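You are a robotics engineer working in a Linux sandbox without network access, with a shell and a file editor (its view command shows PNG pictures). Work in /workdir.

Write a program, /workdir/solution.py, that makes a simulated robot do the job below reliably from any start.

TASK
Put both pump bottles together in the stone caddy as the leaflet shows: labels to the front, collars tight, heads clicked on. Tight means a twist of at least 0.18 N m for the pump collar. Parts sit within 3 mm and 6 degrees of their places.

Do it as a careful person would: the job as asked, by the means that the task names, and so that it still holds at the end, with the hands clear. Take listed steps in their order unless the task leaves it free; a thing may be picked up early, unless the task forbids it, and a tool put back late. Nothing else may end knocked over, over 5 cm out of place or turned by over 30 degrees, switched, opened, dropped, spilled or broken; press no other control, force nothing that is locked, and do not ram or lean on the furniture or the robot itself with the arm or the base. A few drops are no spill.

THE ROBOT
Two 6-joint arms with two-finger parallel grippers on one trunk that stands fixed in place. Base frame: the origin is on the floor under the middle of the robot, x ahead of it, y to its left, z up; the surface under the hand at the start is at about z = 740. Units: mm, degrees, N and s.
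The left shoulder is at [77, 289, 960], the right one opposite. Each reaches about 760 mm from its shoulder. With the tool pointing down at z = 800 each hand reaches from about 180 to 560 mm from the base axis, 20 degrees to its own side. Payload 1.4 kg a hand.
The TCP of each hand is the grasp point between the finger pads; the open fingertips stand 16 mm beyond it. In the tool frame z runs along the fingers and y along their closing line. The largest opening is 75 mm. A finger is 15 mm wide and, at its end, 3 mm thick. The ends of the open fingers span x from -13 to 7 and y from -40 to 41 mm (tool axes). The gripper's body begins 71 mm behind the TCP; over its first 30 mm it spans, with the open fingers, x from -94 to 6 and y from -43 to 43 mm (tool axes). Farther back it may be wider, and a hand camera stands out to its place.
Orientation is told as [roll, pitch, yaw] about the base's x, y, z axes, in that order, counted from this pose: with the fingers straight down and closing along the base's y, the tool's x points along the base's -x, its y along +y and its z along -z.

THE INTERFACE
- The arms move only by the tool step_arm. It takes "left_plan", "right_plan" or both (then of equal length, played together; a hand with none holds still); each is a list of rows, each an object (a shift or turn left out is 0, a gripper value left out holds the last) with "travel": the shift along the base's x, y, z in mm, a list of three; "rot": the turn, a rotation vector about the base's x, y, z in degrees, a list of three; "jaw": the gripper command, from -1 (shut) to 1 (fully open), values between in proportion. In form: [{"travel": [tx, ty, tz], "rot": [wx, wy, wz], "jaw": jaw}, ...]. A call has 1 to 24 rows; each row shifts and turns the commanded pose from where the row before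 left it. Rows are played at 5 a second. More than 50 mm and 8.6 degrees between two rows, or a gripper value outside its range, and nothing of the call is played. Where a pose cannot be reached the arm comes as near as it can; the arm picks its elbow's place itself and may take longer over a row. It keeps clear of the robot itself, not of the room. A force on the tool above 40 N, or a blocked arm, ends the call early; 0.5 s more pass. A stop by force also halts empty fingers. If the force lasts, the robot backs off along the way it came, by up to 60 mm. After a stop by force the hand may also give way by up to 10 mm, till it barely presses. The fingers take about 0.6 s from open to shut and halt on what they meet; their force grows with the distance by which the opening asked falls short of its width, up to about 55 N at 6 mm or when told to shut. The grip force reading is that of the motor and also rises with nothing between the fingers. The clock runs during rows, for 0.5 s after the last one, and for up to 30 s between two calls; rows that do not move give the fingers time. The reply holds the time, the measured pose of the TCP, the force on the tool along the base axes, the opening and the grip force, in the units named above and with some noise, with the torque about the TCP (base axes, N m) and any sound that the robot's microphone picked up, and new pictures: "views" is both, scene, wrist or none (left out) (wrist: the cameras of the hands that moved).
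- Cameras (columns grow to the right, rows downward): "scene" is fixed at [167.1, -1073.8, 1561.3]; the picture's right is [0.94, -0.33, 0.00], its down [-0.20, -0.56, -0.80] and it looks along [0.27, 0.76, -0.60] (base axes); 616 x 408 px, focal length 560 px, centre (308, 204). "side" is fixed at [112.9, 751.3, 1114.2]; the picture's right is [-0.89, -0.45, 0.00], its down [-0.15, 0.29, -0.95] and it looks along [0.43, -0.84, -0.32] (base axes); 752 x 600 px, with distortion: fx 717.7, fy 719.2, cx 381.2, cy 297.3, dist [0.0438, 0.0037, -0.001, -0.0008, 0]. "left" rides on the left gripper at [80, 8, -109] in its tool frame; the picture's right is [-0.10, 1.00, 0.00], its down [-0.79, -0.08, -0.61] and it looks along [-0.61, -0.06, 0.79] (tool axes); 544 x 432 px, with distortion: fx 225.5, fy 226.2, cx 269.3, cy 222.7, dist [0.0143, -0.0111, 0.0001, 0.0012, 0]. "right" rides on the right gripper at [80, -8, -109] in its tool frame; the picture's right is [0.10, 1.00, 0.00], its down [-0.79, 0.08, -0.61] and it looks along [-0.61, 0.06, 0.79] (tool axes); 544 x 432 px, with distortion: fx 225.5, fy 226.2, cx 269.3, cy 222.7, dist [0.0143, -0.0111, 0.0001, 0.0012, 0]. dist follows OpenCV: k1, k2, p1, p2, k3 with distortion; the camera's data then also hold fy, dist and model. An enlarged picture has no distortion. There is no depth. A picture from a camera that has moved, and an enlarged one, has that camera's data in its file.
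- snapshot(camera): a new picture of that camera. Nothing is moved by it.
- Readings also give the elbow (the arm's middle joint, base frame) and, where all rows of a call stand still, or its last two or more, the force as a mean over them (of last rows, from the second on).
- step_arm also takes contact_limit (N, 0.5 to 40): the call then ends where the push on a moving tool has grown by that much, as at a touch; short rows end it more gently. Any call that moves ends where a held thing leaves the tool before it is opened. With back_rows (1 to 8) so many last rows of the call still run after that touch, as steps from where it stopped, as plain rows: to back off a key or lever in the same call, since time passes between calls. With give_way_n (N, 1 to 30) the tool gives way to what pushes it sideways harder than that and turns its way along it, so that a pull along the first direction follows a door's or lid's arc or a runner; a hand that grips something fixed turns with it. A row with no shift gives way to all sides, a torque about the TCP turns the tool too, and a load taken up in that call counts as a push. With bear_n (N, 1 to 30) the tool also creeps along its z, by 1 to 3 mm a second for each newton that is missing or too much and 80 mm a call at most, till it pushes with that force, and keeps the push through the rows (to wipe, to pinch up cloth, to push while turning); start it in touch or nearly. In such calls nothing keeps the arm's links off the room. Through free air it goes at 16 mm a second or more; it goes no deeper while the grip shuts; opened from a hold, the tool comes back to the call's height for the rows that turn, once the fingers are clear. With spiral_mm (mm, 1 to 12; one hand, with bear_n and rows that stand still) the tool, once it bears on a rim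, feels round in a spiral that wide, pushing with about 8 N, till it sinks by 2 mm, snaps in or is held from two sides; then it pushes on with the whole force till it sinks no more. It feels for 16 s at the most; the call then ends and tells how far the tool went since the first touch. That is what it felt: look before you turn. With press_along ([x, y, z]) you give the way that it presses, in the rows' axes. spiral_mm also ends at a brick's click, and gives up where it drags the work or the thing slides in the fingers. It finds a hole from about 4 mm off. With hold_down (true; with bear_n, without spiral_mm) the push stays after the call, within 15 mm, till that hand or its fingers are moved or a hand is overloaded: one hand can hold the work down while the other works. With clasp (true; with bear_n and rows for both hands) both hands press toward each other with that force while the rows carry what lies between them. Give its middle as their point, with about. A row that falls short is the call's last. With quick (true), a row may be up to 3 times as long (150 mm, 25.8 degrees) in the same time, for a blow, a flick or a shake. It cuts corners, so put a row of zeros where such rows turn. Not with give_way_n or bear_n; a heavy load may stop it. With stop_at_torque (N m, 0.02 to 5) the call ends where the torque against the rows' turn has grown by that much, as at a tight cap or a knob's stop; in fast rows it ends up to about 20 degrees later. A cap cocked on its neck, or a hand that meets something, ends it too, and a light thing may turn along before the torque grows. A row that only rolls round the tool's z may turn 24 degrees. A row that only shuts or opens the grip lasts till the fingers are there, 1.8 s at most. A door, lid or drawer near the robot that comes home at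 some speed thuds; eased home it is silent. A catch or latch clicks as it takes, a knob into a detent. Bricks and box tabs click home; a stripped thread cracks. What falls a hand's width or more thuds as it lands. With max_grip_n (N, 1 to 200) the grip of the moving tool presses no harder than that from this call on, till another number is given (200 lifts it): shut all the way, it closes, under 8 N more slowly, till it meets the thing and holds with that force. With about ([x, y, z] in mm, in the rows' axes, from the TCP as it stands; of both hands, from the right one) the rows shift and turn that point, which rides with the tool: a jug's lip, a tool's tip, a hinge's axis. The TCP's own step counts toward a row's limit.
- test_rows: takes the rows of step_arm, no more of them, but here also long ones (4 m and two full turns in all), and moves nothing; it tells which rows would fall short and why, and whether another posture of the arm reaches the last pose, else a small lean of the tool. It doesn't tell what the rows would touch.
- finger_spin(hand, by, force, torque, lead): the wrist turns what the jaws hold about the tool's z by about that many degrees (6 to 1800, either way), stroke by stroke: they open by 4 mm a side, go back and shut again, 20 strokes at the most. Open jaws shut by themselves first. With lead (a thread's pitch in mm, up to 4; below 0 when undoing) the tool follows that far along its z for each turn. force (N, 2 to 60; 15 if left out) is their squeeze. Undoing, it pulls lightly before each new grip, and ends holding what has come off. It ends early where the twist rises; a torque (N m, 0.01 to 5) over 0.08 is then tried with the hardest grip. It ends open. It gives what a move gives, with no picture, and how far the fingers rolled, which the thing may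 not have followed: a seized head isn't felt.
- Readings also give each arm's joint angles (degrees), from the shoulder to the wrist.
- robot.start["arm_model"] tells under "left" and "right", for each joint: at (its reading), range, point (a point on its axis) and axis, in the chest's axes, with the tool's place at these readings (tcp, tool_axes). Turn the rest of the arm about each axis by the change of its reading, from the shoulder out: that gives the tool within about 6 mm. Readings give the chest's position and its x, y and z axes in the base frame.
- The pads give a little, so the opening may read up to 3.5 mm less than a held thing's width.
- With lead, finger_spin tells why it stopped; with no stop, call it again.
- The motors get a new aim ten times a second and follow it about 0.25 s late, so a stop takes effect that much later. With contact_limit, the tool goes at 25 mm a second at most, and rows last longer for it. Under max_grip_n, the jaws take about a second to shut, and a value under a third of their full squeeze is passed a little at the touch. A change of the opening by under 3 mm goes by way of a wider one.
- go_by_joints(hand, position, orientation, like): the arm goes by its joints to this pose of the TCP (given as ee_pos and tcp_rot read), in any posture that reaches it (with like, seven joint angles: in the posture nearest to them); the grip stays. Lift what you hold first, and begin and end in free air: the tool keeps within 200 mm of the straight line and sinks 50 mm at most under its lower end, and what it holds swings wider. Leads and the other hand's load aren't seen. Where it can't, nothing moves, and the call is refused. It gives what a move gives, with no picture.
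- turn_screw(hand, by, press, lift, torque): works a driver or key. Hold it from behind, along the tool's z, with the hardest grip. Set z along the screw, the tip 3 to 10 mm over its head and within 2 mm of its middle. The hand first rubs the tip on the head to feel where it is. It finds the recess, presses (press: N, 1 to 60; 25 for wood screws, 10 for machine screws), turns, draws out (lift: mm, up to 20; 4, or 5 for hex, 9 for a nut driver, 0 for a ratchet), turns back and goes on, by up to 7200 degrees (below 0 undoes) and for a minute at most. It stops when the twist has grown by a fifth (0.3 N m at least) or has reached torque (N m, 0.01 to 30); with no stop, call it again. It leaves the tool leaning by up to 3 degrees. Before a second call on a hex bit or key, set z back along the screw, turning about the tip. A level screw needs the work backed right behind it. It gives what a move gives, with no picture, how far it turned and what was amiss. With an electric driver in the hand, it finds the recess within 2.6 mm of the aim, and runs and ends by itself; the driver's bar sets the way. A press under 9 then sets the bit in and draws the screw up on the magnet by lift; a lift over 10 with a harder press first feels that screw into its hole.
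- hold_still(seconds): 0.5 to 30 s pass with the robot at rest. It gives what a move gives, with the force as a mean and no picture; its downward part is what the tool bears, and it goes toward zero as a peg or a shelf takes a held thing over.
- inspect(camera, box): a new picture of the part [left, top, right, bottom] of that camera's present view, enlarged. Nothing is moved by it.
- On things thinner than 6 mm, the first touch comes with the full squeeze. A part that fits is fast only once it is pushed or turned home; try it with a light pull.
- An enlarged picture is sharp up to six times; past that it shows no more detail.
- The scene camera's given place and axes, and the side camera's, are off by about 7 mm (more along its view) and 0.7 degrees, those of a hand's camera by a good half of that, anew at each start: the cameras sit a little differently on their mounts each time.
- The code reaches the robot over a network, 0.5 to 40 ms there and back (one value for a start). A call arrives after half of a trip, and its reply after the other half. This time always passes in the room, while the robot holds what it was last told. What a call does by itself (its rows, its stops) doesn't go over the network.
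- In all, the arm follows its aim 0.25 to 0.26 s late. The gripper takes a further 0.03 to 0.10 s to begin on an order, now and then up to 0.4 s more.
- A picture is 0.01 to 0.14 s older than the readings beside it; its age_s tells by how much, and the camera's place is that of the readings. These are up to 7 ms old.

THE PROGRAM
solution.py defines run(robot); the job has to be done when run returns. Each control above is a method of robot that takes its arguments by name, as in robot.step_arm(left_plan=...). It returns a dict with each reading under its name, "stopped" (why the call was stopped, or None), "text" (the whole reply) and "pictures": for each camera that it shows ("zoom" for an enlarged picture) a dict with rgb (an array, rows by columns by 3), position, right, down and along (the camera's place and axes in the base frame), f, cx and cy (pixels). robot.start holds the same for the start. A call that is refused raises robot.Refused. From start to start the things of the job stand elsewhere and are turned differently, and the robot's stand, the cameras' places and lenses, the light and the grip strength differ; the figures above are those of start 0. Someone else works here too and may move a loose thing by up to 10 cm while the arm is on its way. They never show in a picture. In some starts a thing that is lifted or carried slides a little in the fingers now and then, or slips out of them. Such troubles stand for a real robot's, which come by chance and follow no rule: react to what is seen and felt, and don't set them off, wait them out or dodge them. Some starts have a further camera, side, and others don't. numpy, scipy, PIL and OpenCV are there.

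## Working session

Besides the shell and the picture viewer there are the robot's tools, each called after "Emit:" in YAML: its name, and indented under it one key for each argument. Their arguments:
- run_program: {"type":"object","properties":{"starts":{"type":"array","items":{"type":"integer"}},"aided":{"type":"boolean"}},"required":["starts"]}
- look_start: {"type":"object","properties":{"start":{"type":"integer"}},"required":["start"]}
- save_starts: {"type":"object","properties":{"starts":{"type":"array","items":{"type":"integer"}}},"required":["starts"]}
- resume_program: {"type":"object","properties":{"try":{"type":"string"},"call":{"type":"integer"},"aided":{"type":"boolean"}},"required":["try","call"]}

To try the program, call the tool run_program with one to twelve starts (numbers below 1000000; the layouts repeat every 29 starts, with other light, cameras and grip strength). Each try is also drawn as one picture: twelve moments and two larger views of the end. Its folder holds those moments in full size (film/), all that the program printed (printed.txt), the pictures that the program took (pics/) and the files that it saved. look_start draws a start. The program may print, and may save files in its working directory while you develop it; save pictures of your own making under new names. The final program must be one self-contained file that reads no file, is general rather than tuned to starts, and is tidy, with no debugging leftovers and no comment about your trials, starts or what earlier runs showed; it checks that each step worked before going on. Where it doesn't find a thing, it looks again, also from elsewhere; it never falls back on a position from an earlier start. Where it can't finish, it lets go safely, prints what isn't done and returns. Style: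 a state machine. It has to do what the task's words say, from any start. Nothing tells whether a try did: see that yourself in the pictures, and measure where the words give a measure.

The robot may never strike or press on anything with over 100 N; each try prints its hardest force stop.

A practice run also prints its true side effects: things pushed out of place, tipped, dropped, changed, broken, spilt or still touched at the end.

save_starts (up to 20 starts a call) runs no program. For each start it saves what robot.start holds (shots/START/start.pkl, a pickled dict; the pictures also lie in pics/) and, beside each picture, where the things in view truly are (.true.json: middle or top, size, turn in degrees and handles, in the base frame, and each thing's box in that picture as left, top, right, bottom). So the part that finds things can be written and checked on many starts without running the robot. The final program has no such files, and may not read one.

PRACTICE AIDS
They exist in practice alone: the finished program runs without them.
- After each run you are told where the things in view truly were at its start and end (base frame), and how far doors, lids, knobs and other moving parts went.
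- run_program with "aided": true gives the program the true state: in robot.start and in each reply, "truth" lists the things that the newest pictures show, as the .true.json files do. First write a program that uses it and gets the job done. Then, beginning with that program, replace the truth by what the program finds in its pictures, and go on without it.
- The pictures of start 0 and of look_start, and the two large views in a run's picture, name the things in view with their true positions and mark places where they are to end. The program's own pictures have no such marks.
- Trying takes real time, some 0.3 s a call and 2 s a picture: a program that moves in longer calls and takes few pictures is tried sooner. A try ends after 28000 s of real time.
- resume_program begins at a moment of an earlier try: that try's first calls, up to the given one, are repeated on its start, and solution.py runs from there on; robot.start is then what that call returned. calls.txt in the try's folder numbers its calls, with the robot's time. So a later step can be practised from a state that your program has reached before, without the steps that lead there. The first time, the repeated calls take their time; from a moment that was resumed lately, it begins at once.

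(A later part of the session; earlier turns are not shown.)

```bash
cd /workdir && cat src/70_job.py
```

```text
# ---------------------------------------------------------------------------- the job

STAND_WEIGHT, STAND_PACE = 5.0, 0.3
THREAD_PITCH, THREAD_TURN, TIGHT_HEIGHT, TIGHT_TORQUE = 2.0, 1100.0, 96.0, 0.3
SURVEY_POSTURES = np.array([(-22.0, -25, 100, 84, 0, 0), (-12, 5, 70, 82, 0, 0)])
PATIENCE, SEARCHES = 40, 10


class Job:
    """The state machine. Each state is a method that returns the next one; a setback leads to recover.

    The stacks hold what is in place in each pocket, from the bottle up, and side names the one that is worked on.
    Fast are the collars found tight and the heads found clicked on and facing front. Patience runs out over the
    attempts since the last step forward.
    """

    def __init__(self, robot):
        self.robot, self.scene = robot, Scene(robot.start)
        self.rig = Rig(robot, self.scene)
        self.eyes = Eyes(self.rig, self.scene)
        self.finder, self.planner = Finder(self.eyes), Planner(self.scene)
        self.stacks, self.fast, self.clicked = {side: [] for side in BOTTLES}, set(), set()
        self.views = list(itertools.product(self.scene.arms, SURVEY_POSTURES))
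        self.arm, self.side, self.move, self.part = self.scene.arms[0], BOTTLES[0], None, None
        self.patience, self.searches, self.sought = PATIENCE, 0, None

    def run(self):
        state = self.begin
        while state:
            try:
                state = state()
            except (Setback, self.robot.Refused) as setback:
                print(f"Setback in {state.__name__}: {setback}.")
                self.patience -= 1
                self.planner.unrest += 0.5
                state = self.recover if self.patience > 0 else self.finish

    # ---- helpers

    @property
    def stack(self):
        return self.stacks[self.side]

    @property
    def socket(self):
        return self.stack[0] if self.stack else self.scene.pockets[self.side]

    @property
    def front(self):
        """The heading in the socket that counts as the front: midway between those of the bottle and the caddy."""
        return -heading(self.socket.local[:3, X]) / 2

    @property
    def cameras(self):
        return [self.arm.camera] + self.scene.fixed_cameras

    def awaited(self, side):
        """The kind of part that comes next on this side."""
        return (side, *PUMP_PARTS, None)[len(self.stacks[side])]

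    def host(self, thing):
        """What the part goes into or onto."""
        return [self.scene.pockets[self.side].parent, *self.stack][FITTINGS[thing.kind].host]

    def height(self, thing):
        return (inv(self.socket.pose) @ thing.pose)[2, 3]

    def askew(self, head):
        return abs(heading(head.local[:3, X]) - self.front)

    def advance(self):
        self.patience, self.planner.unrest = PATIENCE, 0.0

    def go(self, arm, joints, gap=None):
        self.arm = arm
        pace = 1.0 if not arm.held else STAND_PACE if arm.held.kind == "stand" else 0.7
        self.rig.drive(arm, self.planner.route(arm, joints, gap or arm.gap), pace, gap)

    def travel(self, arm, joints, gap=None):
        """Takes the other arm out of the way, and this one to the posture."""
        other = self.scene.other(arm)
        if abs(other.joints - other.rest).max() > 3:
            self.go(other, other.rest)
        self.go(arm, joints, gap)

    def lift(self):
        """Straight up, and with a part in the hand so far that it is out of any bottle below."""
        thing = self.arm.held
        height = SKIM + 5 if thing and thing.kind == "stand" else HOVER
        for pocket in self.scene.pockets.values() if thing and thing.kind in FITTINGS else ():
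            x, y, z = apply(inv(pocket.pose) @ self.arm.tool.pose, PAD)
            if math.hypot(x, y) < 40:
                height = max(HOVER / 2, FITTINGS[thing.kind].clear + self.move.hold.height + 18 - z)
        self.rig.rise(self.arm, height)

    def release(self):
        """Lets go, and takes the fingers off the thing."""
        arm, hold = self.arm, self.move.hold
        self.rig.open(arm, hold.width + 0.85 * hold.room)
        self.part, arm.held = arm.held, None
        self.part.attach(None)
        self.rig.rise(arm, HOVER + 30 * (self.part.kind == "collar"))

    def sees(self, thing):
        """Whether the hand's camera sees the thing in its place; if it cannot tell, it looks from nearby."""
        arm, posture = self.arm, self.arm.joints
        seen = self.eyes.seek(arm, thing)
        if seen is None:
            self.go(arm, self.planner.peek(arm, thing.middle))
            seen = self.eyes.seek(arm, thing)
            if seen:
                self.go(arm, posture)
        return seen

    def lose(self, thing, reason):
        """Forgets a thing that is not where it should be."""
        for arm in self.scene.arms:
            arm.held = None if arm.held is thing else arm.held
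        for stack in self.stacks.values():
            stack[:] = [part for part in stack if part is not thing]
        thing.attach(None)
        thing.trust, self.finder.unseen[:] = 0, 1
        return Setback(f"the {thing.kind} {reason}")

    # ---- looking round

    def begin(self):
        """Clears the view of the fixed cameras, and finds what they show."""
        for arm in self.scene.arms:
            self.eyes.find_fingers(arm, Picture(arm.camera, self.robot.start["pictures"][arm.name]))
            self.rig.drive(arm, [arm.rest])
        pictures = [self.rig.picture(camera) for camera in self.scene.fixed_cameras]
        for picture in pictures:
            self.finder.place_leaflet(picture)
        for picture in pictures:
            self.finder.scan(picture)
        return self.survey

    def survey(self):
        """Looks down at one more part of the table."""
        arm, posture = self.views.pop(0)
        self.travel(arm, posture * (SIDE[arm.name], 1, 1, 1, 1, 1))
        picture = self.rig.picture(arm.camera)
        self.finder.scan(picture)
        self.finder.place_leaflet(picture)
        return self.take_stock

    def take_stock(self):
        """Goes on looking till the whole kit is found, or what is missing has been sought for long enough."""
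        if self.views:
            return self.survey
        self.patience -= 1
        if self.patience <= 0:
            return self.finish
        if self.scene.missing() != self.sought:
            self.sought, self.searches = self.scene.missing(), 0
        if (self.sought and self.searches < SEARCHES) or "caddy" in self.sought or self.scene.unread():
            return self.search
        if not self.planner.table:
            places = np.array([thing.middle[:2] for thing in self.scene.known(*LOOKS) if thing.trust > 1])
            self.planner.table = places.min(0) - (0, 60), places.max(0)
        return self.choose

    def search(self):
        """Looks from a new place: at a face that may be lettered, or for a thing that is missing."""
        self.searches += 1
        if self.searches % 5 == 4:
            return self.peer
        unread = next(iter(self.scene.unread()), None)
        if unread:
            lettering, placed = LETTERING[unread.kind], unread.pose @ spin(Z, self.planner.random.choice(unread.fronts))
            target, normal = apply(placed, lettering.points.mean((0, 1))), placed[:3, :3] @ lettering.normal
        else:
            target, normal = self.finder.likeliest(self.scene.lost(*self.sought)), UP
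        self.travel(*self.planner.viewpoint(target, normal), FULL_GAP)
        self.finder.scan(self.rig.picture(self.arm.camera))
        return self.take_stock

    def peer(self):
        """Looks whether a missing part has got into a place that awaits it.

        A spring cannot be seen there; one that was lost right over it counts as inside till the piston tells.
        """
        for side in BOTTLES:
            self.side, kind = side, self.awaited(side)
            over = any(norm((thing.middle - self.socket.pose[:3, 3])[:2]) < 20 for thing in self.scene.lost(kind))
            if kind in self.sought and (kind != "spring" or (over and self.searches > 5)):
                self.part = self.scene.enlist(kind)
                self.part.local = self.socket.pose
                self.look_at_socket(kind)
                if self.is_in_socket(self.part):
                    self.part.trust = FULL_TRUST
                    return self.confirm
                self.part.attach(None)
        return self.take_stock

    def look_at_socket(self, kind):
        target = apply(self.socket.pose, [0, 0, FITTINGS[kind].release + BLOCKS[kind][-1].top])
        self.travel(*self.planner.viewpoint(target), FULL_GAP)

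    # ---- deciding

    def choose(self):
        """Makes fast what is in place, fetches what the bottles would be in the way of, then takes the next part."""
        for side, stack in self.stacks.items():
            if stack and stack[-1].kind in ("collar", "head") and stack[-1] not in self.fast:
                self.side, top = side, stack[-1]
                return self.tighten if top.kind == "collar" else self.start(cheapest(
                    self.planner.fitting(top, picks, self.socket.pose) for picks in self.planner.all_picks(top)))
        level = min(map(len, self.stacks.values()))
        sides = sorted((side for side in BOTTLES if len(self.stacks[side]) == level),
                       key=lambda side: -self.scene.pockets[side].pose[0, 3])
        self.side, done = sides[0], level > len(PUMP_PARTS)
        move = cheapest(self.planner.plan(thing, self.socket.pose, thing.kind == self.awaited(self.side))
                        for thing in self.scene.loose(*PUMP_PARTS)
                        if level <= PUMP_PARTS.index(thing.kind) + 1 and self.planner.is_awkward(thing))
        home = self.scene.stand_goal()
        if not move and home is not None and (done or self.patience == PATIENCE - 1):
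            move = self.planner.homeward(self.scene.best("stand"), home, done)
        if move or done:
            return self.start(move) if move else self.review
        options = [(np.inf, self.side, None)]
        for side in sides:
            self.side = side
            moves = [self.planner.plan(thing, self.socket.pose, True) for thing in self.scene.loose(self.awaited(side))]
            options += [(move.cost + FULL_TRUST - move.thing.trust, side, move) for move in moves if move]
            if any(cost < EASY for cost, _, _ in options):
                break
        _, self.side, move = min(options, key=lambda option: option[0])
        return self.start(move)

    def start(self, move):
        self.move = move
        return self.approach if move else self.search

    # ---- taking and putting

    def approach(self):
        """Takes the open fingers round the thing, looking at it on the way down."""
        _, arm, thing, hold, grip, _, _ = self.move
        planned = thing.middle
        self.travel(arm, arm.joints_for(aloft(thing.pose @ grip, HOVER)), hold.width + hold.room)
        thing.stir(1.5, 1.5)
        if not self.sees(thing):
            raise self.lose(thing, "is not where it was")
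        if norm(thing.middle - planned) > 12:
            return self.take_stock
        self.rig.glide(arm, aloft(thing.pose @ grip, HOVER - 12))
        if hold != HOLDS[thing.kind][0] or thing.kind == "stand":
            self.eyes.look(arm.camera, thing)
            self.rig.settle(arm, aloft(thing.pose @ grip, HOVER / 2))
        self.rig.glide(arm, aloft(thing.pose @ grip, 3))
        thing.stir(0.5, 0.5)
        if self.eyes.look(arm.camera, thing)[0] is False:
            raise self.lose(thing, "is not between the fingers")
        self.rig.settle(arm, thing.pose @ grip, tries=2)
        return self.grasp

    def grasp(self):
        _, arm, thing, hold, _, _, _ = self.move
        self.rig.grip(arm, hold.force)
        if not (arm.gap > 3 if hold.rough else -4.5 < arm.gap - hold.width < 2.5):
            self.rig.open(arm, hold.width + hold.room)
            thing.stir(4, 6)
            raise Setback(f"the fingers did not close on the {thing.kind}")
        if thing.kind == "stand":
            self.rig.load(arm, STAND_WEIGHT, thing.middle)
        arm.held, thing.trust = thing, FULL_TRUST
        self.scene.anchor()
        thing.attach(arm.tool)
        axis = thing.local[:3, Z]
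        thing.local = pose(swing(axis, axis * (1, hold.rough, 1)), PAD) @ shift(*-PAD) @ thing.local
        thing.loosen((0.7, 1.5, 0.7, 2, 3, 2), arm.tool.pose @ shift(*PAD))
        thing.loosen((0, 0, 0, 0, 0, 3.5))
        if thing in self.stack:
            self.eyes.find_held(arm)
            return self.press
        self.lift()
        self.eyes.find_held(arm)
        return self.carry

    def carry(self):
        """Takes the part over its goal; if it sits otherwise in the fingers than planned, the plan is made anew."""
        _, arm, thing, hold, grip, goal, final = self.move
        gripped = shift(z=hold.height)
        if goal is None or norm(unscrew(inv(gripped) @ grip @ thing.local @ gripped)) > 7:
            self.patience -= 1
            move = self.planner.replan(self.move, self.socket.pose)
            if not move or self.patience <= 0:
                raise Setback(f"there is no place for the {thing.kind} in this grip")
            self.move = move
            return self.carry
        low_way = self.planner.skim(arm, thing, grip, goal) if thing.kind == "stand" else None
        if low_way is None:
            self.travel(arm, arm.joints_for(aloft(goal @ grip, FITTINGS[thing.kind].clear + 18 if final else HOVER)))
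        else:
            self.rig.drive(arm, low_way, STAND_PACE)
        before = thing.local
        if not self.eyes.find_held(arm) and final:
            self.move = self.move._replace(goal=None, final=False)
            return self.carry
        if norm(rotvec(inv(before) @ thing.local)) > 5:
            return self.carry
        return self.insert if final else self.set_down

    def set_down(self):
        _, arm, thing, _, _, goal, _ = self.move
        self.rig.settle(arm, aloft(goal @ inv(thing.local), 7), tries=2)
        thing.loosen((1, 0.2, 1, 0.3, 2, 0.3), arm.tool.pose @ shift(*PAD))
        self.eyes.look(arm.camera, thing)
        self.rig.glide(arm, shift(z=-0.8) @ goal @ inv(thing.local), 0.1, touching=True)
        if thing.kind == "stand":
            self.rig.load(arm, -STAND_WEIGHT, thing.middle)
        self.release()
        thing.lay(resting(thing.kind, thing.settled()[1], thing.middle), 3, 4)
        if not self.sees(thing):
            raise self.lose(thing, "did not stay where it was put")
        return self.take_stock

    # ---- fitting

    def over_socket(self, height, offset=(0, 0), sway=0.0):
        """The tool pose that holds the part at this height, in line with the mouth of its host till it is in."""
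        thing = self.arm.held
        host, back = self.host(thing), inv(self.socket.pose)
        mouth = apply(back @ host.pose, [0, 0, host.blocks[-1].top])[:2] * (host.kind != "caddy")
        mouth *= np.clip((height - FITTINGS[thing.kind].gate + 16) / 8, 0, 1)
        turn = self.front if thing.kind in FACING else heading((back @ self.move.goal)[:3, X])
        return self.socket.pose @ shift(*(mouth + offset), height) @ spin(Z, turn + sway) @ inv(thing.local)

    def line_up(self, height, cameras):
        """Sees the part and its host in the same pictures, and holds the one over the other."""
        arm, thing = self.arm, self.arm.held
        host = self.host(thing)
        others = [part for part in self.stack[:2] if part is not host]
        self.rig.glide(arm, self.over_socket(height + 3))
        thing.loosen((0.5, 0.1, 0.5, 0.3, 1, 0.3), arm.tool.pose @ shift(*PAD))
        verdicts = [self.eyes.look(camera, host, thing, *others[1:], also=others[:1]) for camera in cameras]
        for part, seen in zip((host, thing), zip(*verdicts)):
            if verdict(seen) is False:
                part.unsettle((0.8, 0.8, 0.6, 0.3, 0.3, 0.3))
                raise Setback(f"the {part.kind} is not seen where it should be")
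        self.rig.settle(arm, self.over_socket(height))

    def circle_down(self, top, bottom, snags):
        """Lowers the part, circling so that it finds its way in; it ends in the middle.

        After snags it goes more slowly and in wider circles, and a bottle is turned to and fro as well.
        """
        kind, count = self.arm.held.kind, 24 if snags else 12
        turns = np.arange(1, count + 1) * 2 * math.pi / 4.4
        offsets = (0.5 + 0.6 * snags) * np.c_[np.cos(turns), np.sin(turns)] * (turns < turns[-1])[:, None]
        sways = min(3 * snags, 7) * (kind in BOTTLES) * np.sin(np.linspace(0, 4 * math.pi, count + 1)[1:])
        tools = [self.over_socket(*step) for step in zip(np.linspace(top, bottom, count + 1)[1:], offsets, sways)]
        self.rig.trace(self.arm, tools, 2.5 * (kind == "head"))

    def insert(self):
        """Lowers the part bit by bit; where it sits on a rim it is lifted, lined up again and circled more widely."""
        thing, caddy = self.arm.held, self.scene.pockets[self.side].parent
        fitting = FITTINGS[thing.kind]
        caddy.stir(1, 0.5)
        self.line_up(fitting.clear + 12, self.cameras[:1])
        height, snags = fitting.gate + 3, 0
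        self.line_up(height, self.cameras)
        for _ in range(12):
            lower = max(height - (7.5 if snags else 9), fitting.release)
            last = lower == fitting.release
            self.circle_down(height, lower, snags)
            caddy.stir(snags, snags / 2)
            if self.height(thing) < lower + 3 + last * min(snags, 2) and (thing.kind != "head" or self.click()):
                if last:
                    self.release()
                    return self.confirm
                height, snags = lower, 0
            elif snags < 4:
                height, snags = fitting.gate + 3 if thing.kind == "head" else self.height(thing) + 2.5, snags + 1
                thing.loosen((0.5, 0.2, 0.5, 1.5, 2.5, 1.5), self.arm.tool.pose @ shift(*PAD))
                thing.loosen((0, 0, 0, 0, 0, 3))
                self.line_up(height, self.cameras[::-1])
            else:
                break
        raise Setback(f"the {thing.kind} does not go in")

    def click(self):
        """Pushes the held head straight down its stem, harder and harder; True once it is heard to snap on."""
        arm, head = self.arm, self.arm.held
        self.rig.glide(arm, self.over_socket(self.height(head)), 0.3, touching=True)
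        for force in range(4, 30, 3):
            if head in self.clicked or self.rig.snapped:
                break
            self.rig.push(arm, arm.joints_for(self.over_socket(self.height(head))), -force, head.pose[:3, 3])
        self.rig.drive(arm, [arm.joints_for(self.over_socket(self.height(head)))], 0.2, touching=True)
        if self.rig.snapped:
            self.clicked.add(head)
        return head in self.clicked

    def press(self):
        """Turns a head that is on its stem to the front, and clicks it on if it is not yet."""
        self.click()
        self.release()
        return self.confirm

    def is_in_socket(self, thing, heights=None):
        """Measures how the part sits; False if it is not seen. A spring in its place is hidden by the barrel."""
        fitting = FITTINGS[thing.kind]
        heights = heights or [*np.arange(fitting.seat, fitting.gate + 4, 4)] + [SUNK_HEIGHT] * (thing.kind == "piston")
        seen = self.eyes.gauge(self.cameras, thing, self.socket, heights, self.stack[:1] or [self.host(thing)])
        return bool(seen) or (thing.kind == "spring" and self.height(thing) < fitting.seat + 1)

    def is_seated(self, thing):
        return (abs(self.height(thing) - FITTINGS[thing.kind].seat) < (8 if thing.kind == "head" else 4)
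                and angle(thing.pose[:3, Z], self.socket.pose[:3, Z]) < 6)

    def confirm(self):
        """Sees whether the part has come to rest in its place; if it seems not, looks again from elsewhere."""
        thing = self.part
        if not (self.is_in_socket(thing) and self.is_seated(thing)):
            thing.attach(None)
            self.look_at_socket(thing.kind)
            if not self.is_in_socket(thing):
                raise self.lose(thing, "is not seen in its place")
        if thing not in self.stack:
            if not self.is_seated(thing):
                thing.attach(None)
                if thing.kind == "piston" and self.height(thing) < SUNK_HEIGHT + 5:
                    raise self.lose(self.stack[-1], "is not under its piston")
                raise Setback(f"the {thing.kind} does not sit right")
            if thing.kind in BOTTLES and self.finder.is_misread(self.cameras, thing):
                thing.attach(None)
                thing.fronts = all_fronts(thing)
                raise Setback(f"the label of the {thing.kind} bottle is not at the front")
            self.stack.append(thing)
            self.advance()
        if thing.kind == "head" and self.askew(thing) < 3 and (
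                thing in self.clicked or self.height(thing) < FITTINGS["head"].seat + 1.2):
            self.fast.add(thing)
        return self.take_stock

    def twist(self, arc, at, degrees, torque, pace):
        """Turns the collar stroke by stroke along the arc of grips, from the one that the open hand is at.

        Returns the grip that the hand ends at, how far the collar turned, and whether the torque stopped it.
        """
        arm, hold, turned = self.arm, HOLDS["collar"][0], 0.0
        step = rotvec(arc[1] @ inv(arc[0]))[2]
        while True:
            falls = [shift(z=TIGHT_HEIGHT + 2.5 + THREAD_PITCH * step * index / 360) for index in range(len(arc))]
            postures = arm.joints_for(self.socket.pose @ falls @ arc)
            self.rig.drive(arm, postures[at::-1])
            self.rig.settle(arm, arm.tool_at(postures[0]), tries=2)
            self.rig.grip(arm, hold.force)
            if abs(arm.gap - hold.width) > 3:
                raise Setback("the fingers did not close on the collar")
            last = min(len(arc), 1 + math.ceil((degrees - turned) / abs(step)))
            stopped = self.rig.drive(arm, postures[1:last], pace, touching=True, stop_at_torque=torque)
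            at = norm(postures - arm.joints, axis=1).argmin()
            turned += abs(step) * (at if stopped else last - 1)
            self.rig.open(arm, hold.width + hold.room)
            if stopped or turned >= degrees - 1:
                return at, turned, "torque" in str(stopped)

    def tighten(self):
        """Screws the collar down till it holds the torque twice over; one that binds too high is undone again."""
        collar, hold = self.stack[-1], HOLDS["collar"][0]
        arm, arc, entries = self.planner.stroke(collar, self.socket.pose @ shift(z=TIGHT_HEIGHT + 2.5))

        def around(index, above):
            return self.socket.pose @ shift(z=TIGHT_HEIGHT + 2.5 + above) @ arc[index]

        self.travel(arm, arm.joints_for(around(entries[0], 70)), hold.width + hold.room)
        self.scene.pockets[self.side].parent.stir(1, 0.5)
        for above in (35, 0):
            if not verdict(self.eyes.look(arm.camera, self.socket, collar)):
                raise Setback("the collar is not seen where it should be")
            self.rig.glide(arm, around(entries[0], above))
        self.eyes.look(arm.camera, collar)
        at, turned, tight = entries[0], 0.0, False
        for _ in range(4):
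            if not tight and turned < 1.4 * THREAD_TURN:
                at, more, stopped = self.twist(arc, at, 1.5 * THREAD_TURN - turned, TIGHT_TORQUE, 0.8)
                at, last, tight = self.twist(arc, at, 24, TIGHT_TORQUE + 0.05, 0.2) if stopped else (at, 0, False)
                turned += more + last
        high = self.is_in_socket(collar, [TIGHT_HEIGHT, TIGHT_HEIGHT + 4]) and self.height(collar) > TIGHT_HEIGHT + 1.8
        if tight and high:
            at = len(arc) - 1 - self.twist(arc[::-1], len(arc) - 1 - at, turned + 120, 2 * TIGHT_TORQUE, 0.6)[0]
        way_out = entries[abs(entries - at).argmin()]
        way_back = np.linspace(at, way_out, 1 + abs(at - way_out)).round().astype(int)
        self.rig.drive(arm, arm.joints_for(around(way_back, 0)))
        self.rig.rise(arm, 70)
        if high or not tight:
            raise Setback("the collar did not come down tight")
        self.fast.add(collar)
        self.advance()
        return self.take_stock

    # ---- ending

    def recover(self):
        """Gets the hand clear, and takes stock of what it holds and of what lies where.

        An empty arm that is in free air and near one of its limits is not taken any nearer to it.
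        """
        arm, caddy = self.arm, self.scene.best("caddy")
        self.rig.relax(arm)
        self.rig.play(arm, [{}])
        if arm.held and arm.gap < EMPTY_GAP:
            self.lose(arm.held, "left the hand")
        if not arm.held and arm.squeezing:
            self.rig.open(arm, arm.gap + 12)
        if arm.held or arm.leeway(arm.joints) > 4 or self.planner.room(arm) < 15:
            self.lift()
        if caddy:
            caddy.stir(3, 1.5)
            if verdict([self.eyes.look(camera, caddy)[0] for camera in self.cameras]) is False:
                caddy.stir(12, 5)
                caddy.trust *= bool(verdict([self.eyes.look(camera, caddy)[0] for camera in self.cameras]))
        for camera in self.cameras[::-1]:
            self.finder.scan(self.rig.picture(camera))
        if not arm.held:
            return self.take_stock
        ready = self.eyes.find_held(arm) and self.scene.best("caddy") and not self.scene.unread()
        self.move = self.move._replace(goal=None, final=self.move.final and ready and self.planner.unrest < 1.5)
        return self.carry

    def review(self):
        """A last look at both bottles, with the hands out of the way."""
        self.travel(self.arm, self.arm.rest, FULL_GAP)
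        for side, (bottle, *_, head) in self.stacks.items():
            self.side = side
            head.unsettle((0.3, 0.3, 1, 0, 0, 2))
            seen = verdict([self.eyes.look(camera, head, bottle)[0] for camera in self.scene.fixed_cameras])
            if seen and self.askew(head) > 4.2:
                self.fast.remove(head)
                return self.take_stock
        return self.finish

    def finish(self):
        """Puts down what is held, takes the hands away, and tells what is not done."""
        for arm in (self.arm, self.scene.other(self.arm)):
            with contextlib.suppress(Setback, self.robot.Refused):
                if arm.held:
                    self.let_go(arm)
            with contextlib.suppress(Setback, self.robot.Refused):
                self.go(arm, arm.rest)
        undone = [f"the {kind} is not in place on the {side} side" for side, stack in self.stacks.items()
                  for kind in ("bottle", *PUMP_PARTS)[len(stack):]]
        undone += [f"the {part.kind} of the {side} bottle is not fast" for side, stack in self.stacks.items()
                   for part in stack if part.kind in ("collar", "head") and part not in self.fast]
        if self.scene.stand_goal() is not None:
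            undone.append("the stand is not back in its place")
        print("Not done: " + "; ".join(undone) + "." if undone else "Both pump bottles are put together.")

    def let_go(self, arm):
        """Lowers the held thing, over a free place if one can be reached, till it touches down."""
        with contextlib.suppress(Setback):
            move = self.planner.replan(self.move._replace(goal=None, final=False), None)
            if move:
                self.travel(arm, arm.joints_for(aloft(move.goal @ move.grip, HOVER)))
        clearance = apply(arm.held.pose, arm.held.shape.points)[:, 2].min() - TABLE
        self.rig.glide(arm, shift(z=-clearance) @ arm.tool.pose, touching=True, contact_limit=20)
        self.release()


def run(robot):
    Job(robot).run()
```

```bash
cd /workdir && python -c "
import cv2, numpy as np
ims=[cv2.imread(f'runs/055_start6012/ov/{n:03d}.jpg') for n in (18,24,36,46)]
print([i.shape for i in ims])
ims=[cv2.resize(i,(600,int(600*i.shape[0]/i.shape[1]))) for i in ims]
h=max(i.shape[0] for i in ims)
ims=[np.pad(i,((0,h-i.shape[0]),(0,0),(0,0))) for i in ims]
cv2.imwrite('tmp/a.png',np.vstack([np.hstack(ims[:2]),np.hstack(ims[2:])]))
"; cat src/60_find.py
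```

```text
[(599, 752, 3), (435, 544, 3), (435, 544, 3), (435, 544, 3)]
# ---------------------------------------------------------------------------- searching

WORK_AREA = np.array([[245.0, -740.0], [900.0, 450.0]])
CELLS = box(range(260, 800, 20), range(-700, 441, 20), [TABLE + 12])
LEAFLET_PLACES = box(range(560, 900, 6), range(-420, 320, 6), [TABLE])
LEAFLET_ATTITUDES = spin(Z, np.arange(-112, -67, 2.0)) @ spin(X, -30)

# The tone of each kind, and the range of its lightness against the table.
LOOKS = {
    "caddy": ("grey", -1.5, -0.25), "stand": ("warm", -2, 0.2), "amber": ("warm", -2, 0.2), "green": ("green", -2.5, 0),
    "barrel": ("grey", -0.35, 1), "spring": ("grey", -0.9, -0.1), "piston": ("blue", -2, 0.2),
    "collar": ("grey", -3, -0.7), "head": ("grey", -3, -0.7),
}
Guess = namedtuple("Guess", "value kind placed toppled")
UNSURE = -0.15  # the evidence of a pixel that tells nothing, between -1 for bare table and 1 for the right tone
OVERHANG = 24  # the pixels by which a thing may jut out of a picture


def patch(xs, ys, zs):
    """A grid of points, half a millimetre apart, on a face."""
    axes = [np.arange(low, high + 0.1, 0.5) for low, high in (xs, ys, zs)]
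    return np.stack(np.meshgrid(*axes, indexing="ij"), -1).squeeze()


# Where a thing is lettered, the normal of that face, and the turns after which its outline is the same.
Lettering = namedtuple("Lettering", "points normal turns")
LETTERING = {"caddy": Lettering(patch((-80, 80), (-41, -33), (31, 31)), UP, (0, 180)),
             **dict.fromkeys(BOTTLES, Lettering(patch((-12, 12), (-25, -25), (46, 71)), (0, -1, 0), (0, 90, 180, 270)))}


def all_fronts(thing):
    return list(LETTERING[thing.kind].turns) if thing.kind in LETTERING else [0]


class Finder:
    """Finds things by their colour against the table, and tells them apart by their outline.

    Unseen is, for each cell of the table, the chance that a thing there has been overlooked.
    """

    def __init__(self, eyes):
        self.eyes, self.rig, self.scene, self.belief = eyes, eyes.rig, eyes.scene, eyes.belief
        self.leaflet = self.scene.enlist("leaflet")
        self.leaflet_votes = np.zeros((len(LEAFLET_ATTITUDES), len(LEAFLET_PLACES)))
        self.unseen = np.ones(len(CELLS))

    def likeliest(self, lost):
        """Where to look next: a free cell that is little seen, near the other things or where one was lost."""
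        def nearness(things):
            return np.max([np.exp(-(norm((CELLS - thing.middle)[:, :2], axis=1) / 170) ** 4) for thing in things], 0)

        across, behind, _ = apply(inv(self.leaflet.pose), CELLS).T
        free = self.scene.distances(np.c_[CELLS, np.full(len(CELLS), 10)], self.scene.obstacles()) > 0
        odds = nearness(self.scene.known()) + (4 * nearness(lost) if lost else 0)
        odds *= self.unseen * free * ((behind < 0) | (abs(across) > 230))
        neighbours = norm(CELLS[:, None] - CELLS, axis=2) < 45
        best = np.argmax(odds * (neighbours @ odds))
        self.unseen[neighbours[best]] /= 2
        return CELLS[best]

    def scan(self, wide):
        """Checks the known things in a wide picture, and looks closely at whatever else is on the table.

        Pale and black patches are also taken by themselves, as at the table's edge they run into the grey floor.
        """
        camera = wide.camera
        ground = wide.on_level(np.indices(wide.smooth.shape[:2]).T.swapaxes(0, 1)[..., ::-1], TABLE + 10)
        scales = wide.f / apply(inv(camera.pose), ground)[..., 2].clip(40)
        area = ((ground[..., :2] > WORK_AREA[0]) & (ground[..., :2] < WORK_AREA[1])).all(-1)
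        table = area & ~self.cover(wide, self.scene.known())
        if table.sum() < 2000:
            return
        cells = wide.project(CELLS)
        self.unseen *= 1 - wide.showing(table * np.minimum(scales, 0.8)).sample(cells[None])[0] * wide.holds(cells, 15)
        tones, light = wide.tones(table)
        coloured = np.any(list(tones.values()), axis=0)
        tones["grey"] |= ~coloured & (morph(light, cv2.MORPH_BLACKHAT, 20 * np.median(scales[table])) > 0.2)
        for tone in ("warm", "green", "blue"):
            rim = morph(tones[tone], cv2.MORPH_DILATE, 7) & tones["grey"]
            tones[tone], tones["grey"] = tones[tone] | rim, tones["grey"] & ~rim
        bare = area & ~morph(coloured | tones["grey"], cv2.MORPH_DILATE, 3) & (light > -0.5)
        masks = [*tones.items(), ("grey", tones["grey"] & (light > -0.6)), ("grey", tones["grey"] & (light < -1.3))]
        unchecked = [thing for thing in self.scene.known(*LOOKS) if thing.parent is None]
        for _ in range(30):
            for thing in [thing for thing in unchecked if self.eyes.doubt(camera, thing) < 5]:
                unchecked.remove(thing)
                self.check(wide, tones, thing)
            cover = self.cover(wide, [thing for thing in self.scene.known() if thing not in unchecked])
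            blobs = [(size, tone, blob) for tone, mask in masks
                     for size, blob in self.blobs(mask & area, bare, cover, scales)]
            if not blobs:
                break
            _, tone, blob = max(blobs, key=lambda each: each[0])
            blob = blob if tone == "grey" else self.completed(wide, blob, tones[tone])
            picture = self.rig.picture(camera, ground[blob], 18)
            guesses = self.guesses(picture, wide, tone, blob, bare & table, cover & ~blob)[:2] if picture else []
            if not any(self.adopt(picture, guess, unchecked) or self.find_propped(camera, guess) for guess in guesses):
                area &= ~blob
        for thing in unchecked:
            if self.eyes.doubt(camera, thing) < thing.shape.radius / 5:
                self.check(wide, tones, thing)
        self.scene.weed()
        self.scene.anchor()

    def completed(self, wide, blob, mask):
        """The patch with as much more of the mask as joins it in front of the leaflet or the caddy."""
        backdrop = wide.silhouette(self.leaflet.shape, self.leaflet.pose, 12)
        for caddy in self.scene.known("caddy"):
            backdrop |= wide.silhouette(caddy.shape, caddy.pose, 6)
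        backdrop &= ~self.cover(wide, self.scene.known("stand", "piston", *BOTTLES))
        labels = cv2.connectedComponents((blob | (mask & backdrop)).astype(np.uint8))[1]
        return labels == labels[blob][0]

    def cover(self, picture, things):
        """The part of the picture that the arms and these things fill."""
        mask = np.zeros(picture.smooth.shape[:2], np.uint8)
        for thing in things:
            mask |= picture.silhouette(thing.shape, thing.pose, 4 + 3 * thing.shape.rough)
        for arm in self.scene.arms:
            own = picture.camera is arm.camera
            for shape, placed in arm.outlines():
                mask |= picture.silhouette(shape, placed, 3 if own else 15)
            for *centre, radius in [] if own else place_balls(inv(picture.camera.pose), arm.balls(arm.joints, arm.gap)):
                if centre[2] > 60:
                    cv2.circle(mask, picture.pixels(np.array(centre)).astype(int).tolist(),
                               int((radius + 10) * picture.f / centre[2]), 1, -1)
        return mask > 0

    @staticmethod
    def blobs(mask, table, cover, scales):
        """The patches of the mask that have the bulk of a thing and table around them, with their area."""
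        _, labels = cv2.connectedComponents(morph(mask & ~cover, cv2.MORPH_CLOSE, 3).astype(np.uint8))
        sizes = np.bincount(labels.ravel(), (scales ** -2.0).ravel())
        thick = cv2.distanceTransform((labels > 0).astype(np.uint8), cv2.DIST_L2, 3) > np.maximum(4.5 * scales, 1.5)
        for label in np.unique(labels[thick]):
            blob = labels == label
            around = morph(blob, cv2.MORPH_DILATE, 9) & ~morph(blob, cv2.MORPH_DILATE, 5)
            shown = around & ~cover
            if sizes[label] < 45000 and (shown & table).sum() > 0.15 * around.sum() + 0.35 * shown.sum():
                yield sizes[label], blob

    def guesses(self, picture, wide, tone, blob, bare, cover):
        """What the patch may be and how it would lie, the best guess first."""
        middle = np.argwhere(blob).mean(0)[::-1]
        scale = picture.scale_at(wide.on_level(middle, TABLE + 20))
        factor = min(1.0, 1 / scale)
        small = picture.reduced(factor)
        near, bare, cover = (small.adopt(wide, mask) for mask in (blob, bare, cover))
        if not bare.any():
            return []
        tones, light = small.tones(bare)
        unsure = cover | np.any([mask for name, mask in tones.items() if name != tone], axis=0)
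        found, level = [], self.scene.level_under(wide.on_level(middle, TABLE + 55))
        for kind, (own_tone, darkest, lightest) in LOOKS.items():
            shape = SHAPES[kind]
            if own_tone != tone:
                continue
            mask = picture.coils(scale).reduced(factor).smooth > 0.5 if kind == "spring" else tones[tone]
            mask = morph(mask, cv2.MORPH_CLOSE, 4)
            evidence = np.where(unsure | (mask & ~morph(near, cv2.MORPH_DILATE, 16)), UNSURE, 2.0 * mask - 1)
            options = []
            for down in RESTS[kind] if self.scene.lost(kind) else RESTS[kind][:1]:
                toppled = down is not RESTS[kind][0]
                for turn in range(0, 360, 10):
                    attitude = spin(Z, turn) @ pose(swing(down, -UP))
                    placed = resting(kind, attitude, np.zeros(2), level if toppled else TABLE)
                    value, placed = self.match(small, evidence, shape, placed, wide, middle)
                    options.append(Guess(value * (0.97 if toppled else 1), kind, placed, toppled))
            best = max(options, key=lambda guess: guess.value)
            inside = small.silhouette(shape, best.placed)
            shown = inside & ~unsure
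            filled = best.value > 0.4 * inside.sum() and mask[shown].sum() > 0.65 * shown.sum()
            if filled and darkest < np.median(light[shown]) < lightest:
                found.append(best)
        return sorted(found, key=lambda guess: -guess.value)

    @staticmethod
    def match(picture, evidence, shape, placed, wide, pixel):
        """Slides a shape at its height, from the ray through a pixel of the wide picture, to the most evidence."""
        height = apply(placed, shape.middle)[2]
        middle = wide.on_level(pixel, height)
        inside = picture.silhouette(shape, shift(*middle[:2]) @ placed)
        outside = morph(inside, cv2.MORPH_DILATE, 7)
        left, top, width, high = cv2.boundingRect(outside.astype(np.uint8))
        if not width:
            return 0.0, shift(*middle[:2]) @ placed
        template = (1.5 * inside - 0.5 * outside)[top:top + high, left:left + width]
        padded = np.pad(evidence.astype(np.float32), OVERHANG, constant_values=UNSURE)
        _, value, _, corner = cv2.minMaxLoc(cv2.matchTemplate(padded, template.astype(np.float32), cv2.TM_CCORR))
        pixel = picture.project(middle) + corner - (left, top) - OVERHANG
        return value, shift(*picture.on_level(pixel, height)[:2]) @ placed

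    def adopt(self, picture, guess, unchecked):
        """Takes a guess for true if its edges bear it out: as a known thing seen anew, a lost one, or a new one."""
        camera, shape = picture.camera, SHAPES[guess.kind]
        middle = apply(guess.placed, shape.middle)
        carry = carried(inv(shift(*middle)) @ guess.placed)
        slack = math.sqrt(np.trace(self.belief.spread(None, camera)[3:, 3:]) + ROCKING.get(guess.kind, 0) ** 2)
        spread = carry @ variances((2, 2, 2, slack, slack, 5)) @ carry.T
        along = carry[:, :3] @ (middle - camera.pose[:3, 3]) * (0.01 + 0.015 * slack)
        placed = inv(camera.pose) @ guess.placed
        fit = Fit(picture, shape, placed, spread + np.outer(along, along),
                  self.scene.occlusion(camera, guess.kind, middle, unchecked)).best()
        if fit.match < 0.65 or fit.share < 0.45:
            return False
        twins = [thing for thing in unchecked if thing.kind == guess.kind
                 and norm(thing.middle - middle) < 10 + 4 * self.eyes.doubt(camera, thing)]
        surplus = sum(thing.trust == FULL_TRUST for thing in self.scene.known(guess.kind)) >= KIT[guess.kind]
        if (twins or surplus or guess.toppled) and fit.match < shape.clear:
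            return False
        thing = min(twins or self.scene.lost(guess.kind) or [self.scene.enlist(guess.kind)],
                    key=lambda each: norm(each.middle - middle))
        placed = placed @ screw(fit.step)
        if twins:
            unchecked.remove(thing)
            turn = heading((inv(camera.pose @ placed) @ thing.pose)[:3, X])
            placed = placed @ spin(Z, turn)
        else:
            turn = rotvec(camera.pose @ placed @ inv(guess.placed))[2]
            thing.lay(shift(*middle) @ spin(Z, turn) @ shift(*-middle) @ guess.placed, 40, 8)
            thing.trust, thing.fronts = 0, all_fronts(thing)
        self.belief.expect(camera, thing, placed, (1.5, 1.5, 0.03 * norm(placed[:3, 3]), 90, 90, 90),
                           pose(swing(UP, inv(placed)[:3, 3] - shape.middle), shape.middle))
        thing.trust = min(thing.trust + 1, FULL_TRUST)
        if self.eyes.sight(picture, thing):
            self.read_front(picture, thing)
        if fit.match < shape.clear:
            thing.stir(0.08 * shape.radius, 3)
        return True

    def find_propped(self, camera, guess):
        """Seeks a long thing that is lost in all attitudes near that of the guess, as it may lean on something."""
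        lost = self.scene.lost(guess.kind)
        if not (lost and guess.kind in self.scene.missing() and guess.kind in BOTTLES + ("barrel", "piston")):
            return False
        thing, middle = lost[0], apply(guess.placed, lost[0].shape.middle)
        picture = self.rig.picture(camera, apply(guess.placed, thing.shape.points), 25)

        def match(turn):
            thing.put(None, pose(rot(turn), middle) @ shift(*-middle) @ guess.placed, np.full(6, 10))
            fit = self.eyes.trial(picture, thing)
            return fit.match * (fit.share > 0.5)

        if picture and match(max(box(*[(-25, 0, 25)] * 3), key=match)) > 0.82 and self.eyes.sight(picture, thing):
            thing.trust, thing.fronts = 1, all_fronts(thing)
        return thing.trust > 0

    def check(self, wide, tones, thing):
        """Looks closely at a thing unless it is well known and its colour still shows where it should."""
        shown = wide.silhouette(thing.shape, thing.pose) & ~self.cover(wide, set(self.scene.known()) - {thing})
        if shown.sum() < 25:
            return
        if thing.trust >= FULL_TRUST and thing.is_read and tones[LOOKS[thing.kind][0]][shown].mean() > 0.5:
            return
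        picture = self.eyes.close_up(wide.camera, [thing], 0.4)
        seen = picture and self.eyes.sight(picture, thing)
        if seen:
            thing.trust = min(thing.trust + 1, FULL_TRUST)
            self.read_front(picture, thing)
        elif seen is False:
            thing.trust -= 1 if tones[LOOKS[thing.kind][0]][shown].mean() > 0.15 else FULL_TRUST

    def read_front(self, picture, thing):
        """Narrows down which side of the thing is lettered, and turns its frame to match."""
        for turn in list(thing.fronts):
            if thing.is_read:
                break
            lettered = self.is_lettered(picture, thing, turn)
            if lettered:
                thing.fronts = [turn]
            elif lettered is False:
                thing.fronts.remove(turn)
        if thing.is_read:
            thing.turn_frame(thing.fronts.pop())
            thing.fronts = [0]

    def is_misread(self, cameras, bottle):
        """Whether new pictures show a label on another side of the bottle, or its front blank."""
        pictures = filter(None, (self.eyes.close_up(camera, [bottle]) for camera in cameras))
        seen = {(turn == 0, self.is_lettered(picture, bottle, turn))
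                for picture in pictures for turn in LETTERING[bottle.kind].turns}
        return (True, True) not in seen and ((True, False) in seen or (False, True) in seen)

    def is_lettered(self, picture, thing, turn):
        """True if the side at this turn shows pale strokes, False if it shows bare tinted glass, else None."""
        lettering = LETTERING[thing.kind]
        placed = inv(picture.camera.pose) @ thing.pose @ spin(Z, turn)
        local = apply(placed, lettering.points)
        pixels, few = picture.pixels(local), local[::8, ::8].reshape(-1, 3)
        hidden = self.scene.occlusion(picture.camera, thing.kind, thing.middle, [thing])
        if angle(-few.mean(0), placed[:3, :3] @ lettering.normal) > 75 or picture.scale_at(thing.middle) < 1.2 \
                or not picture.holds(pixels).all() or hidden(few).mean() > 0.1:
            return None
        logs = np.log(picture.sample(pixels) + BLACK_LEVEL)
        tint = np.ptp(logs, axis=2)
        strokes = ((morph(logs.min(2), cv2.MORPH_TOPHAT, 11) > 0.15) & (tint < 0.7)).mean()
        if strokes < 0.03 and np.median(tint) > 0.25 and thing.kind in BOTTLES:
            return False
        return True if strokes > 0.16 else None

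    def place_leaflet(self, wide):
        """Votes for the places where the leaflet's outline would have edges on it and print within."""
        steps = np.linspace(0.03, 0.97, 16)
        sides = [(np.c_[420 * steps - 210, 0 * steps, 0 * steps + z], (0, 0, way)) for z, way in ((9, -1), (307, 1))]
        sides += [(np.c_[0 * steps + 210 * way, 0 * steps, 307 * steps], (way, 0, 0)) for way in (-1, 1)]
        inner, outer = (np.vstack([points + step * np.array(way) for points, way in sides]) for step in (-7, 7))
        face = box(range(-180, 181, 45), [0], range(40, 281, 40))
        light = np.log(wide.smooth[..., 2] + BLACK_LEVEL)
        printed = cv2.blur((morph(light, cv2.MORPH_BLACKHAT, 7) > 0.15).astype(np.float32), (15, 15))
        shown = 1 - self.cover(wide, self.scene.known(*LOOKS)).astype(np.float32)
        layers = wide.showing(cv2.merge([morph(light, cv2.MORPH_CLOSE, 3), np.minimum(10 * printed, 1), shown]))
        for attitude, votes in zip(LEAFLET_ATTITUDES, self.leaflet_votes):
            pixels = [wide.project(LEAFLET_PLACES[:, None] + apply(attitude, each)) for each in (inner, outer, face)]
            within, without, sheet = (layers.sample(each) * wide.holds(each)[..., None] for each in pixels)
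            step = (within - without)[..., 0]
            edges = np.clip(np.maximum(step, -0.3 * step) / 0.15, 0, 1) * within[..., 2] * without[..., 2]
            votes += (edges.mean(1) * (sheet[..., 1] * sheet[..., 2]).mean(1)) ** 2
        turn, place = np.unravel_index(self.leaflet_votes.argmax(), self.leaflet_votes.shape)
        self.leaflet.local, self.leaflet.trust = shift(*LEAFLET_PLACES[place]) @ LEAFLET_ATTITUDES[turn], FULL_TRUST
```

View /workdir/tmp/a.png

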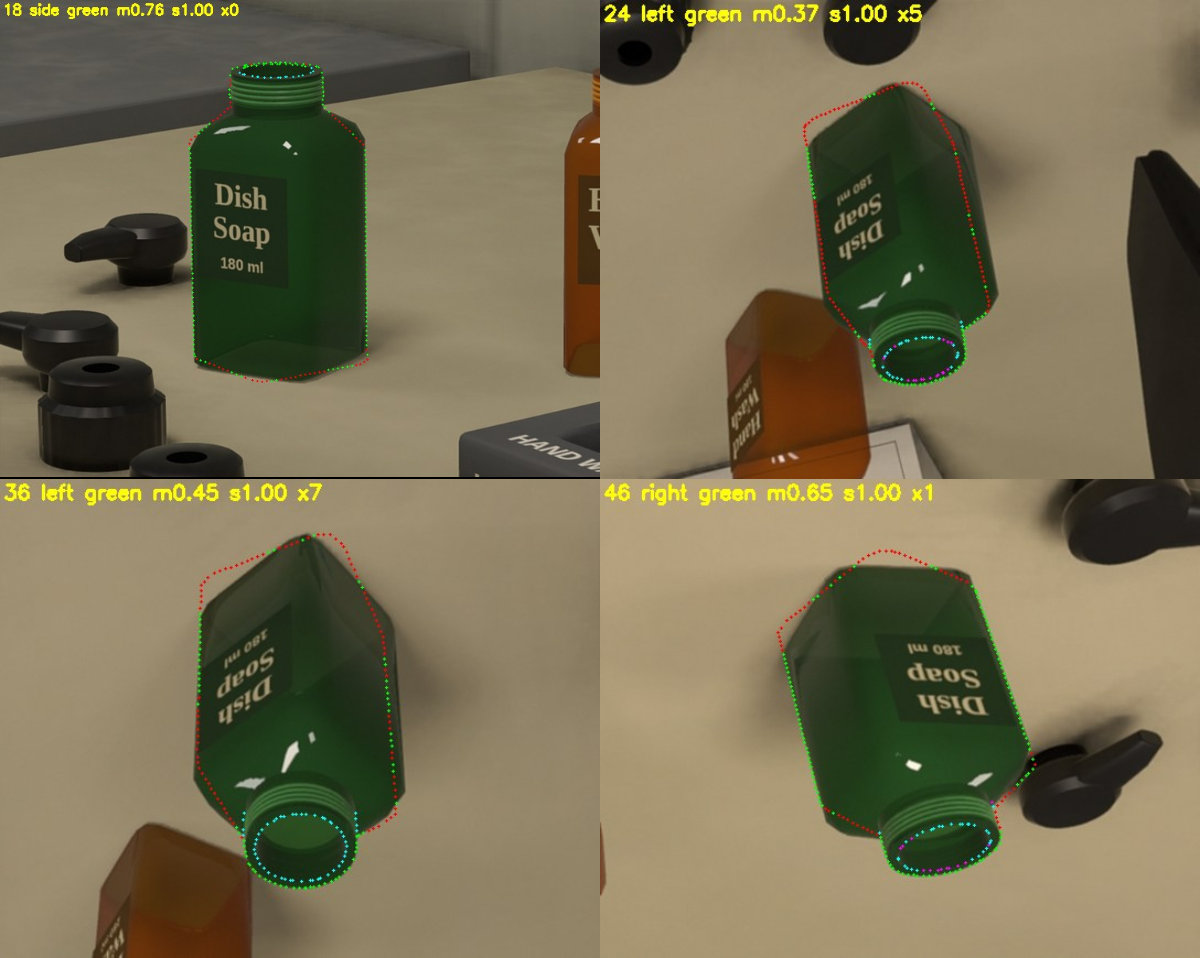

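```bash
cd /workdir && grep -n "class Eyes" src/*.py && sed -n '/^class Eyes/,$p' $(grep -l "class Eyes" src/*.py)
```

```text
src/50_rig.py:179:class Eyes:
class Eyes:
    """Measures where things are whose place is roughly known."""

    def __init__(self, rig, scene):
        self.rig, self.scene, self.belief = rig, scene, scene.belief

    def fit(self, picture, frame, shape, hidden):
        placed = self.belief.between(picture.camera, frame)[0]
        middle = apply(placed, shape.middle)
        along_view = carried(inv(pose(swing(UP, middle), middle)) @ placed)
        across, deep = 0.1 + 0.0002 * norm(middle), 0.006 * norm(middle)
        floor = along_view @ variances((across, across, deep, 0.5, 0.5, 0.2)) @ along_view.T
        fit = Fit(picture, shape, placed, self.belief.spread(picture.camera, frame) + floor, hidden).best()
        fit.absorb = lambda: self.belief.absorb(picture.camera, frame, fit.step, fit.information, floor)
        return fit

    def find_fingers(self, arm, picture):
        """Learns how the camera sits on its hand from the outline of the fingers."""
        shape = Shape(finger_pieces(-1, arm.gap) + finger_pieces(1, arm.gap), DARK)
        mount = arm.camera.local
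        fit = self.fit(picture, arm.tool, shape,
                       lambda points, _: GRIPPER_SHAPE.hides(mount[:3, 3], apply(mount, points)))
        if fit.match > 0.55:
            fit.absorb()
        return fit.match > 0.55

    def trial(self, picture, thing):
        hidden = self.scene.occlusion(picture.camera, thing.kind, thing.middle, [thing])
        return self.fit(picture, thing, thing.shape, hidden)

    def find_spout(self, picture, head, fit):
        """The round body of a head fits at any turn, so the head is turned to where its spout is clearly seen."""
        if fit.share < 0.5 or not 0.4 < fit.match < 0.93 or fit.spout() > 0.12:
            return fit
        best = max(fit.spun(), key=Fit.spout)
        if best.spout() < max(fit.spout(), 0) + 0.08 or best.match < max(fit.match + 0.06, 0.8):
            return fit
        head.turn_frame(best.phase + best.step[5])
        head.loosen((0, 0, 0, 0, 0, 5))
        return self.trial(picture, head)

    def sight(self, picture, thing):
        """True if the thing is seen about where it should be, False if it is not, None if the picture does not tell."""
        fit = self.trial(picture, thing)
        if thing.kind == "head" and not any(thing is arm.held for arm in self.scene.arms):
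            fit = self.find_spout(picture, thing, fit)
        doubt = self.doubt(picture.camera, thing)
        if fit.share < 0.2:
            if fit.share > 0.08 and fit.match > 0.8 and fit.surprise < 6 and doubt < 2:
                fit.absorb()
            return None
        if fit.match < 0.45 or fit.surprise > 30:
            return False
        if fit.match < (thing.shape.sure if doubt < 8.5 else thing.shape.clear):
            return None
        fit.absorb()
        return True

    def doubt(self, camera, thing):
        """The greatest standard deviation of the thing's middle across the camera's line of sight."""
        sight = apply(inv(thing.pose), camera.pose[:3, 3]) - thing.shape.middle
        carry = carried(pose(swing(UP, sight), thing.shape.middle))[:2]
        return math.sqrt(np.linalg.eigvalsh(carry @ self.belief.spread(camera, thing) @ carry.T)[-1])

    def in_view(self, camera, thing):
        """The points of the thing's outline that the camera should see, and their share of the whole."""
        placed = inv(camera.pose) @ thing.pose
        points, _, outer = thing.shape.contour(inv(placed)[:3, 3], 80)
        local = apply(placed, points[outer])
        pixels = camera.f * local[:, :2] / np.maximum(local[:, 2:], 1) + camera.centre
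        seen = (local[:, 2] > 30) & (pixels > 0).all(1) & (pixels < camera.size).all(1)
        seen[seen] = ~self.scene.occlusion(camera, thing.kind, thing.middle, [thing])(local[seen])
        return apply(camera.pose, local[seen]), seen.sum() / max(len(seen), 1)

    def close_up(self, camera, things, least=0.15):
        """An enlarged picture of those of the things of which enough is in view, or None."""
        views = [(thing, *self.in_view(camera, thing)) for thing in things]
        shown = [(thing, points) for thing, points, share in views if share > least]
        if not shown:
            return None
        return self.rig.picture(camera, np.vstack([points for _, points in shown]),
                                5 + 3 * max(self.doubt(camera, thing) for thing, _ in shown))

    def look(self, camera, *things, also=()):
        """One enlarged picture of the things, with a verdict on each; the others are measured if they show."""
        picture = self.close_up(camera, things)
        if not picture:
            return [None] * len(things)
        for thing in also:
            self.sight(picture, thing)
        return [self.sight(picture, thing) for thing in things]

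    def seek(self, arm, thing):
        """The verdict of a hand's camera on a thing; a loose one that is not seen at once is sought farther afield."""
        seen = self.look(arm.camera, thing)[0]
        if seen is False and not thing.parent:
            arm.wobble.loosen(6 * WOBBLE)
            thing.stir(7, 3)
            return bool(self.look(arm.camera, thing)[0])
        return seen

    def gauge(self, cameras, thing, socket, heights, guides):
        """Puts a part at that of the heights in the socket at which it is seen best, and gives the verdict on it.

        The first height is the one that is expected. The guides are things nearby that show where the socket is.
        Against a picture that shows the place empty, only a clear sight counts.
        """
        turn = spin(Z, heading((inv(socket.pose) @ thing.pose)[:3, X]))
        span = np.vstack([apply(socket.pose @ shift(z=z), thing.shape.points) for z in heights])
        span = span[span[:, 2] > span[:, 2].max() - 130]
        pictures = list(filter(None, (self.rig.picture(camera, span, 10) for camera in cameras)))
        for picture, guide in itertools.product(pictures, guides):
            self.sight(picture, guide)

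        def evidence(height):
            thing.put(socket, shift(z=height) @ turn, (0.7, 0.7, 1.3, 1.5, 1.5, 3))
            fits = [self.trial(picture, thing) for picture in pictures]
            return 0.2 * (height == heights[0]) + sum(fit.match - thing.shape.sure + 0.05 - 0.01 * fit.surprise
                                                      for fit in fits if fit.share > 0.2)

        if evidence(heights[0]) < 0.6:
            evidence(max(heights, key=evidence))
        verdicts = [self.sight(picture, thing) for picture in pictures]
        if False not in verdicts:
            return verdict(verdicts)
        return any(self.trial(picture, thing).match > thing.shape.clear
                   for picture in itertools.compress(pictures, verdicts))

    def find_held(self, arm):
        """Measures how the held thing sits in the fingers, where it may have slid or swung; False if it is gone."""
        thing, pad = arm.held, shift(*PAD)
        thing.loosen((1.5, 0.3, 1.5, 0.5, 4, 0.5), arm.tool.pose @ pad)
        seen = self.look(arm.camera, thing)[0]
        if seen:
            return True
        thing.loosen((5, 1, 5, 4, 8, 4), arm.tool.pose @ pad)
        believed = thing.local
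        swung = {degrees: pad @ spin(Y, degrees) @ inv(pad) @ believed for degrees in range(-105, 106, 15)}
        picture = self.rig.picture(arm.camera, np.vstack([apply(arm.tool.pose @ local, thing.shape.points)
                                                          for local in swung.values()]), 10)

        def match(degrees):
            thing.local = swung[degrees]
            fit = self.trial(picture, thing)
            return fit.match * min(fit.share / 0.4, 1) - abs(degrees) / 1000 - 0.1 * bool(degrees)

        if picture and match(max(swung, key=match)) > 0.6 and self.sight(picture, thing):
            return True
        thing.local = believed
        return seen is None
```

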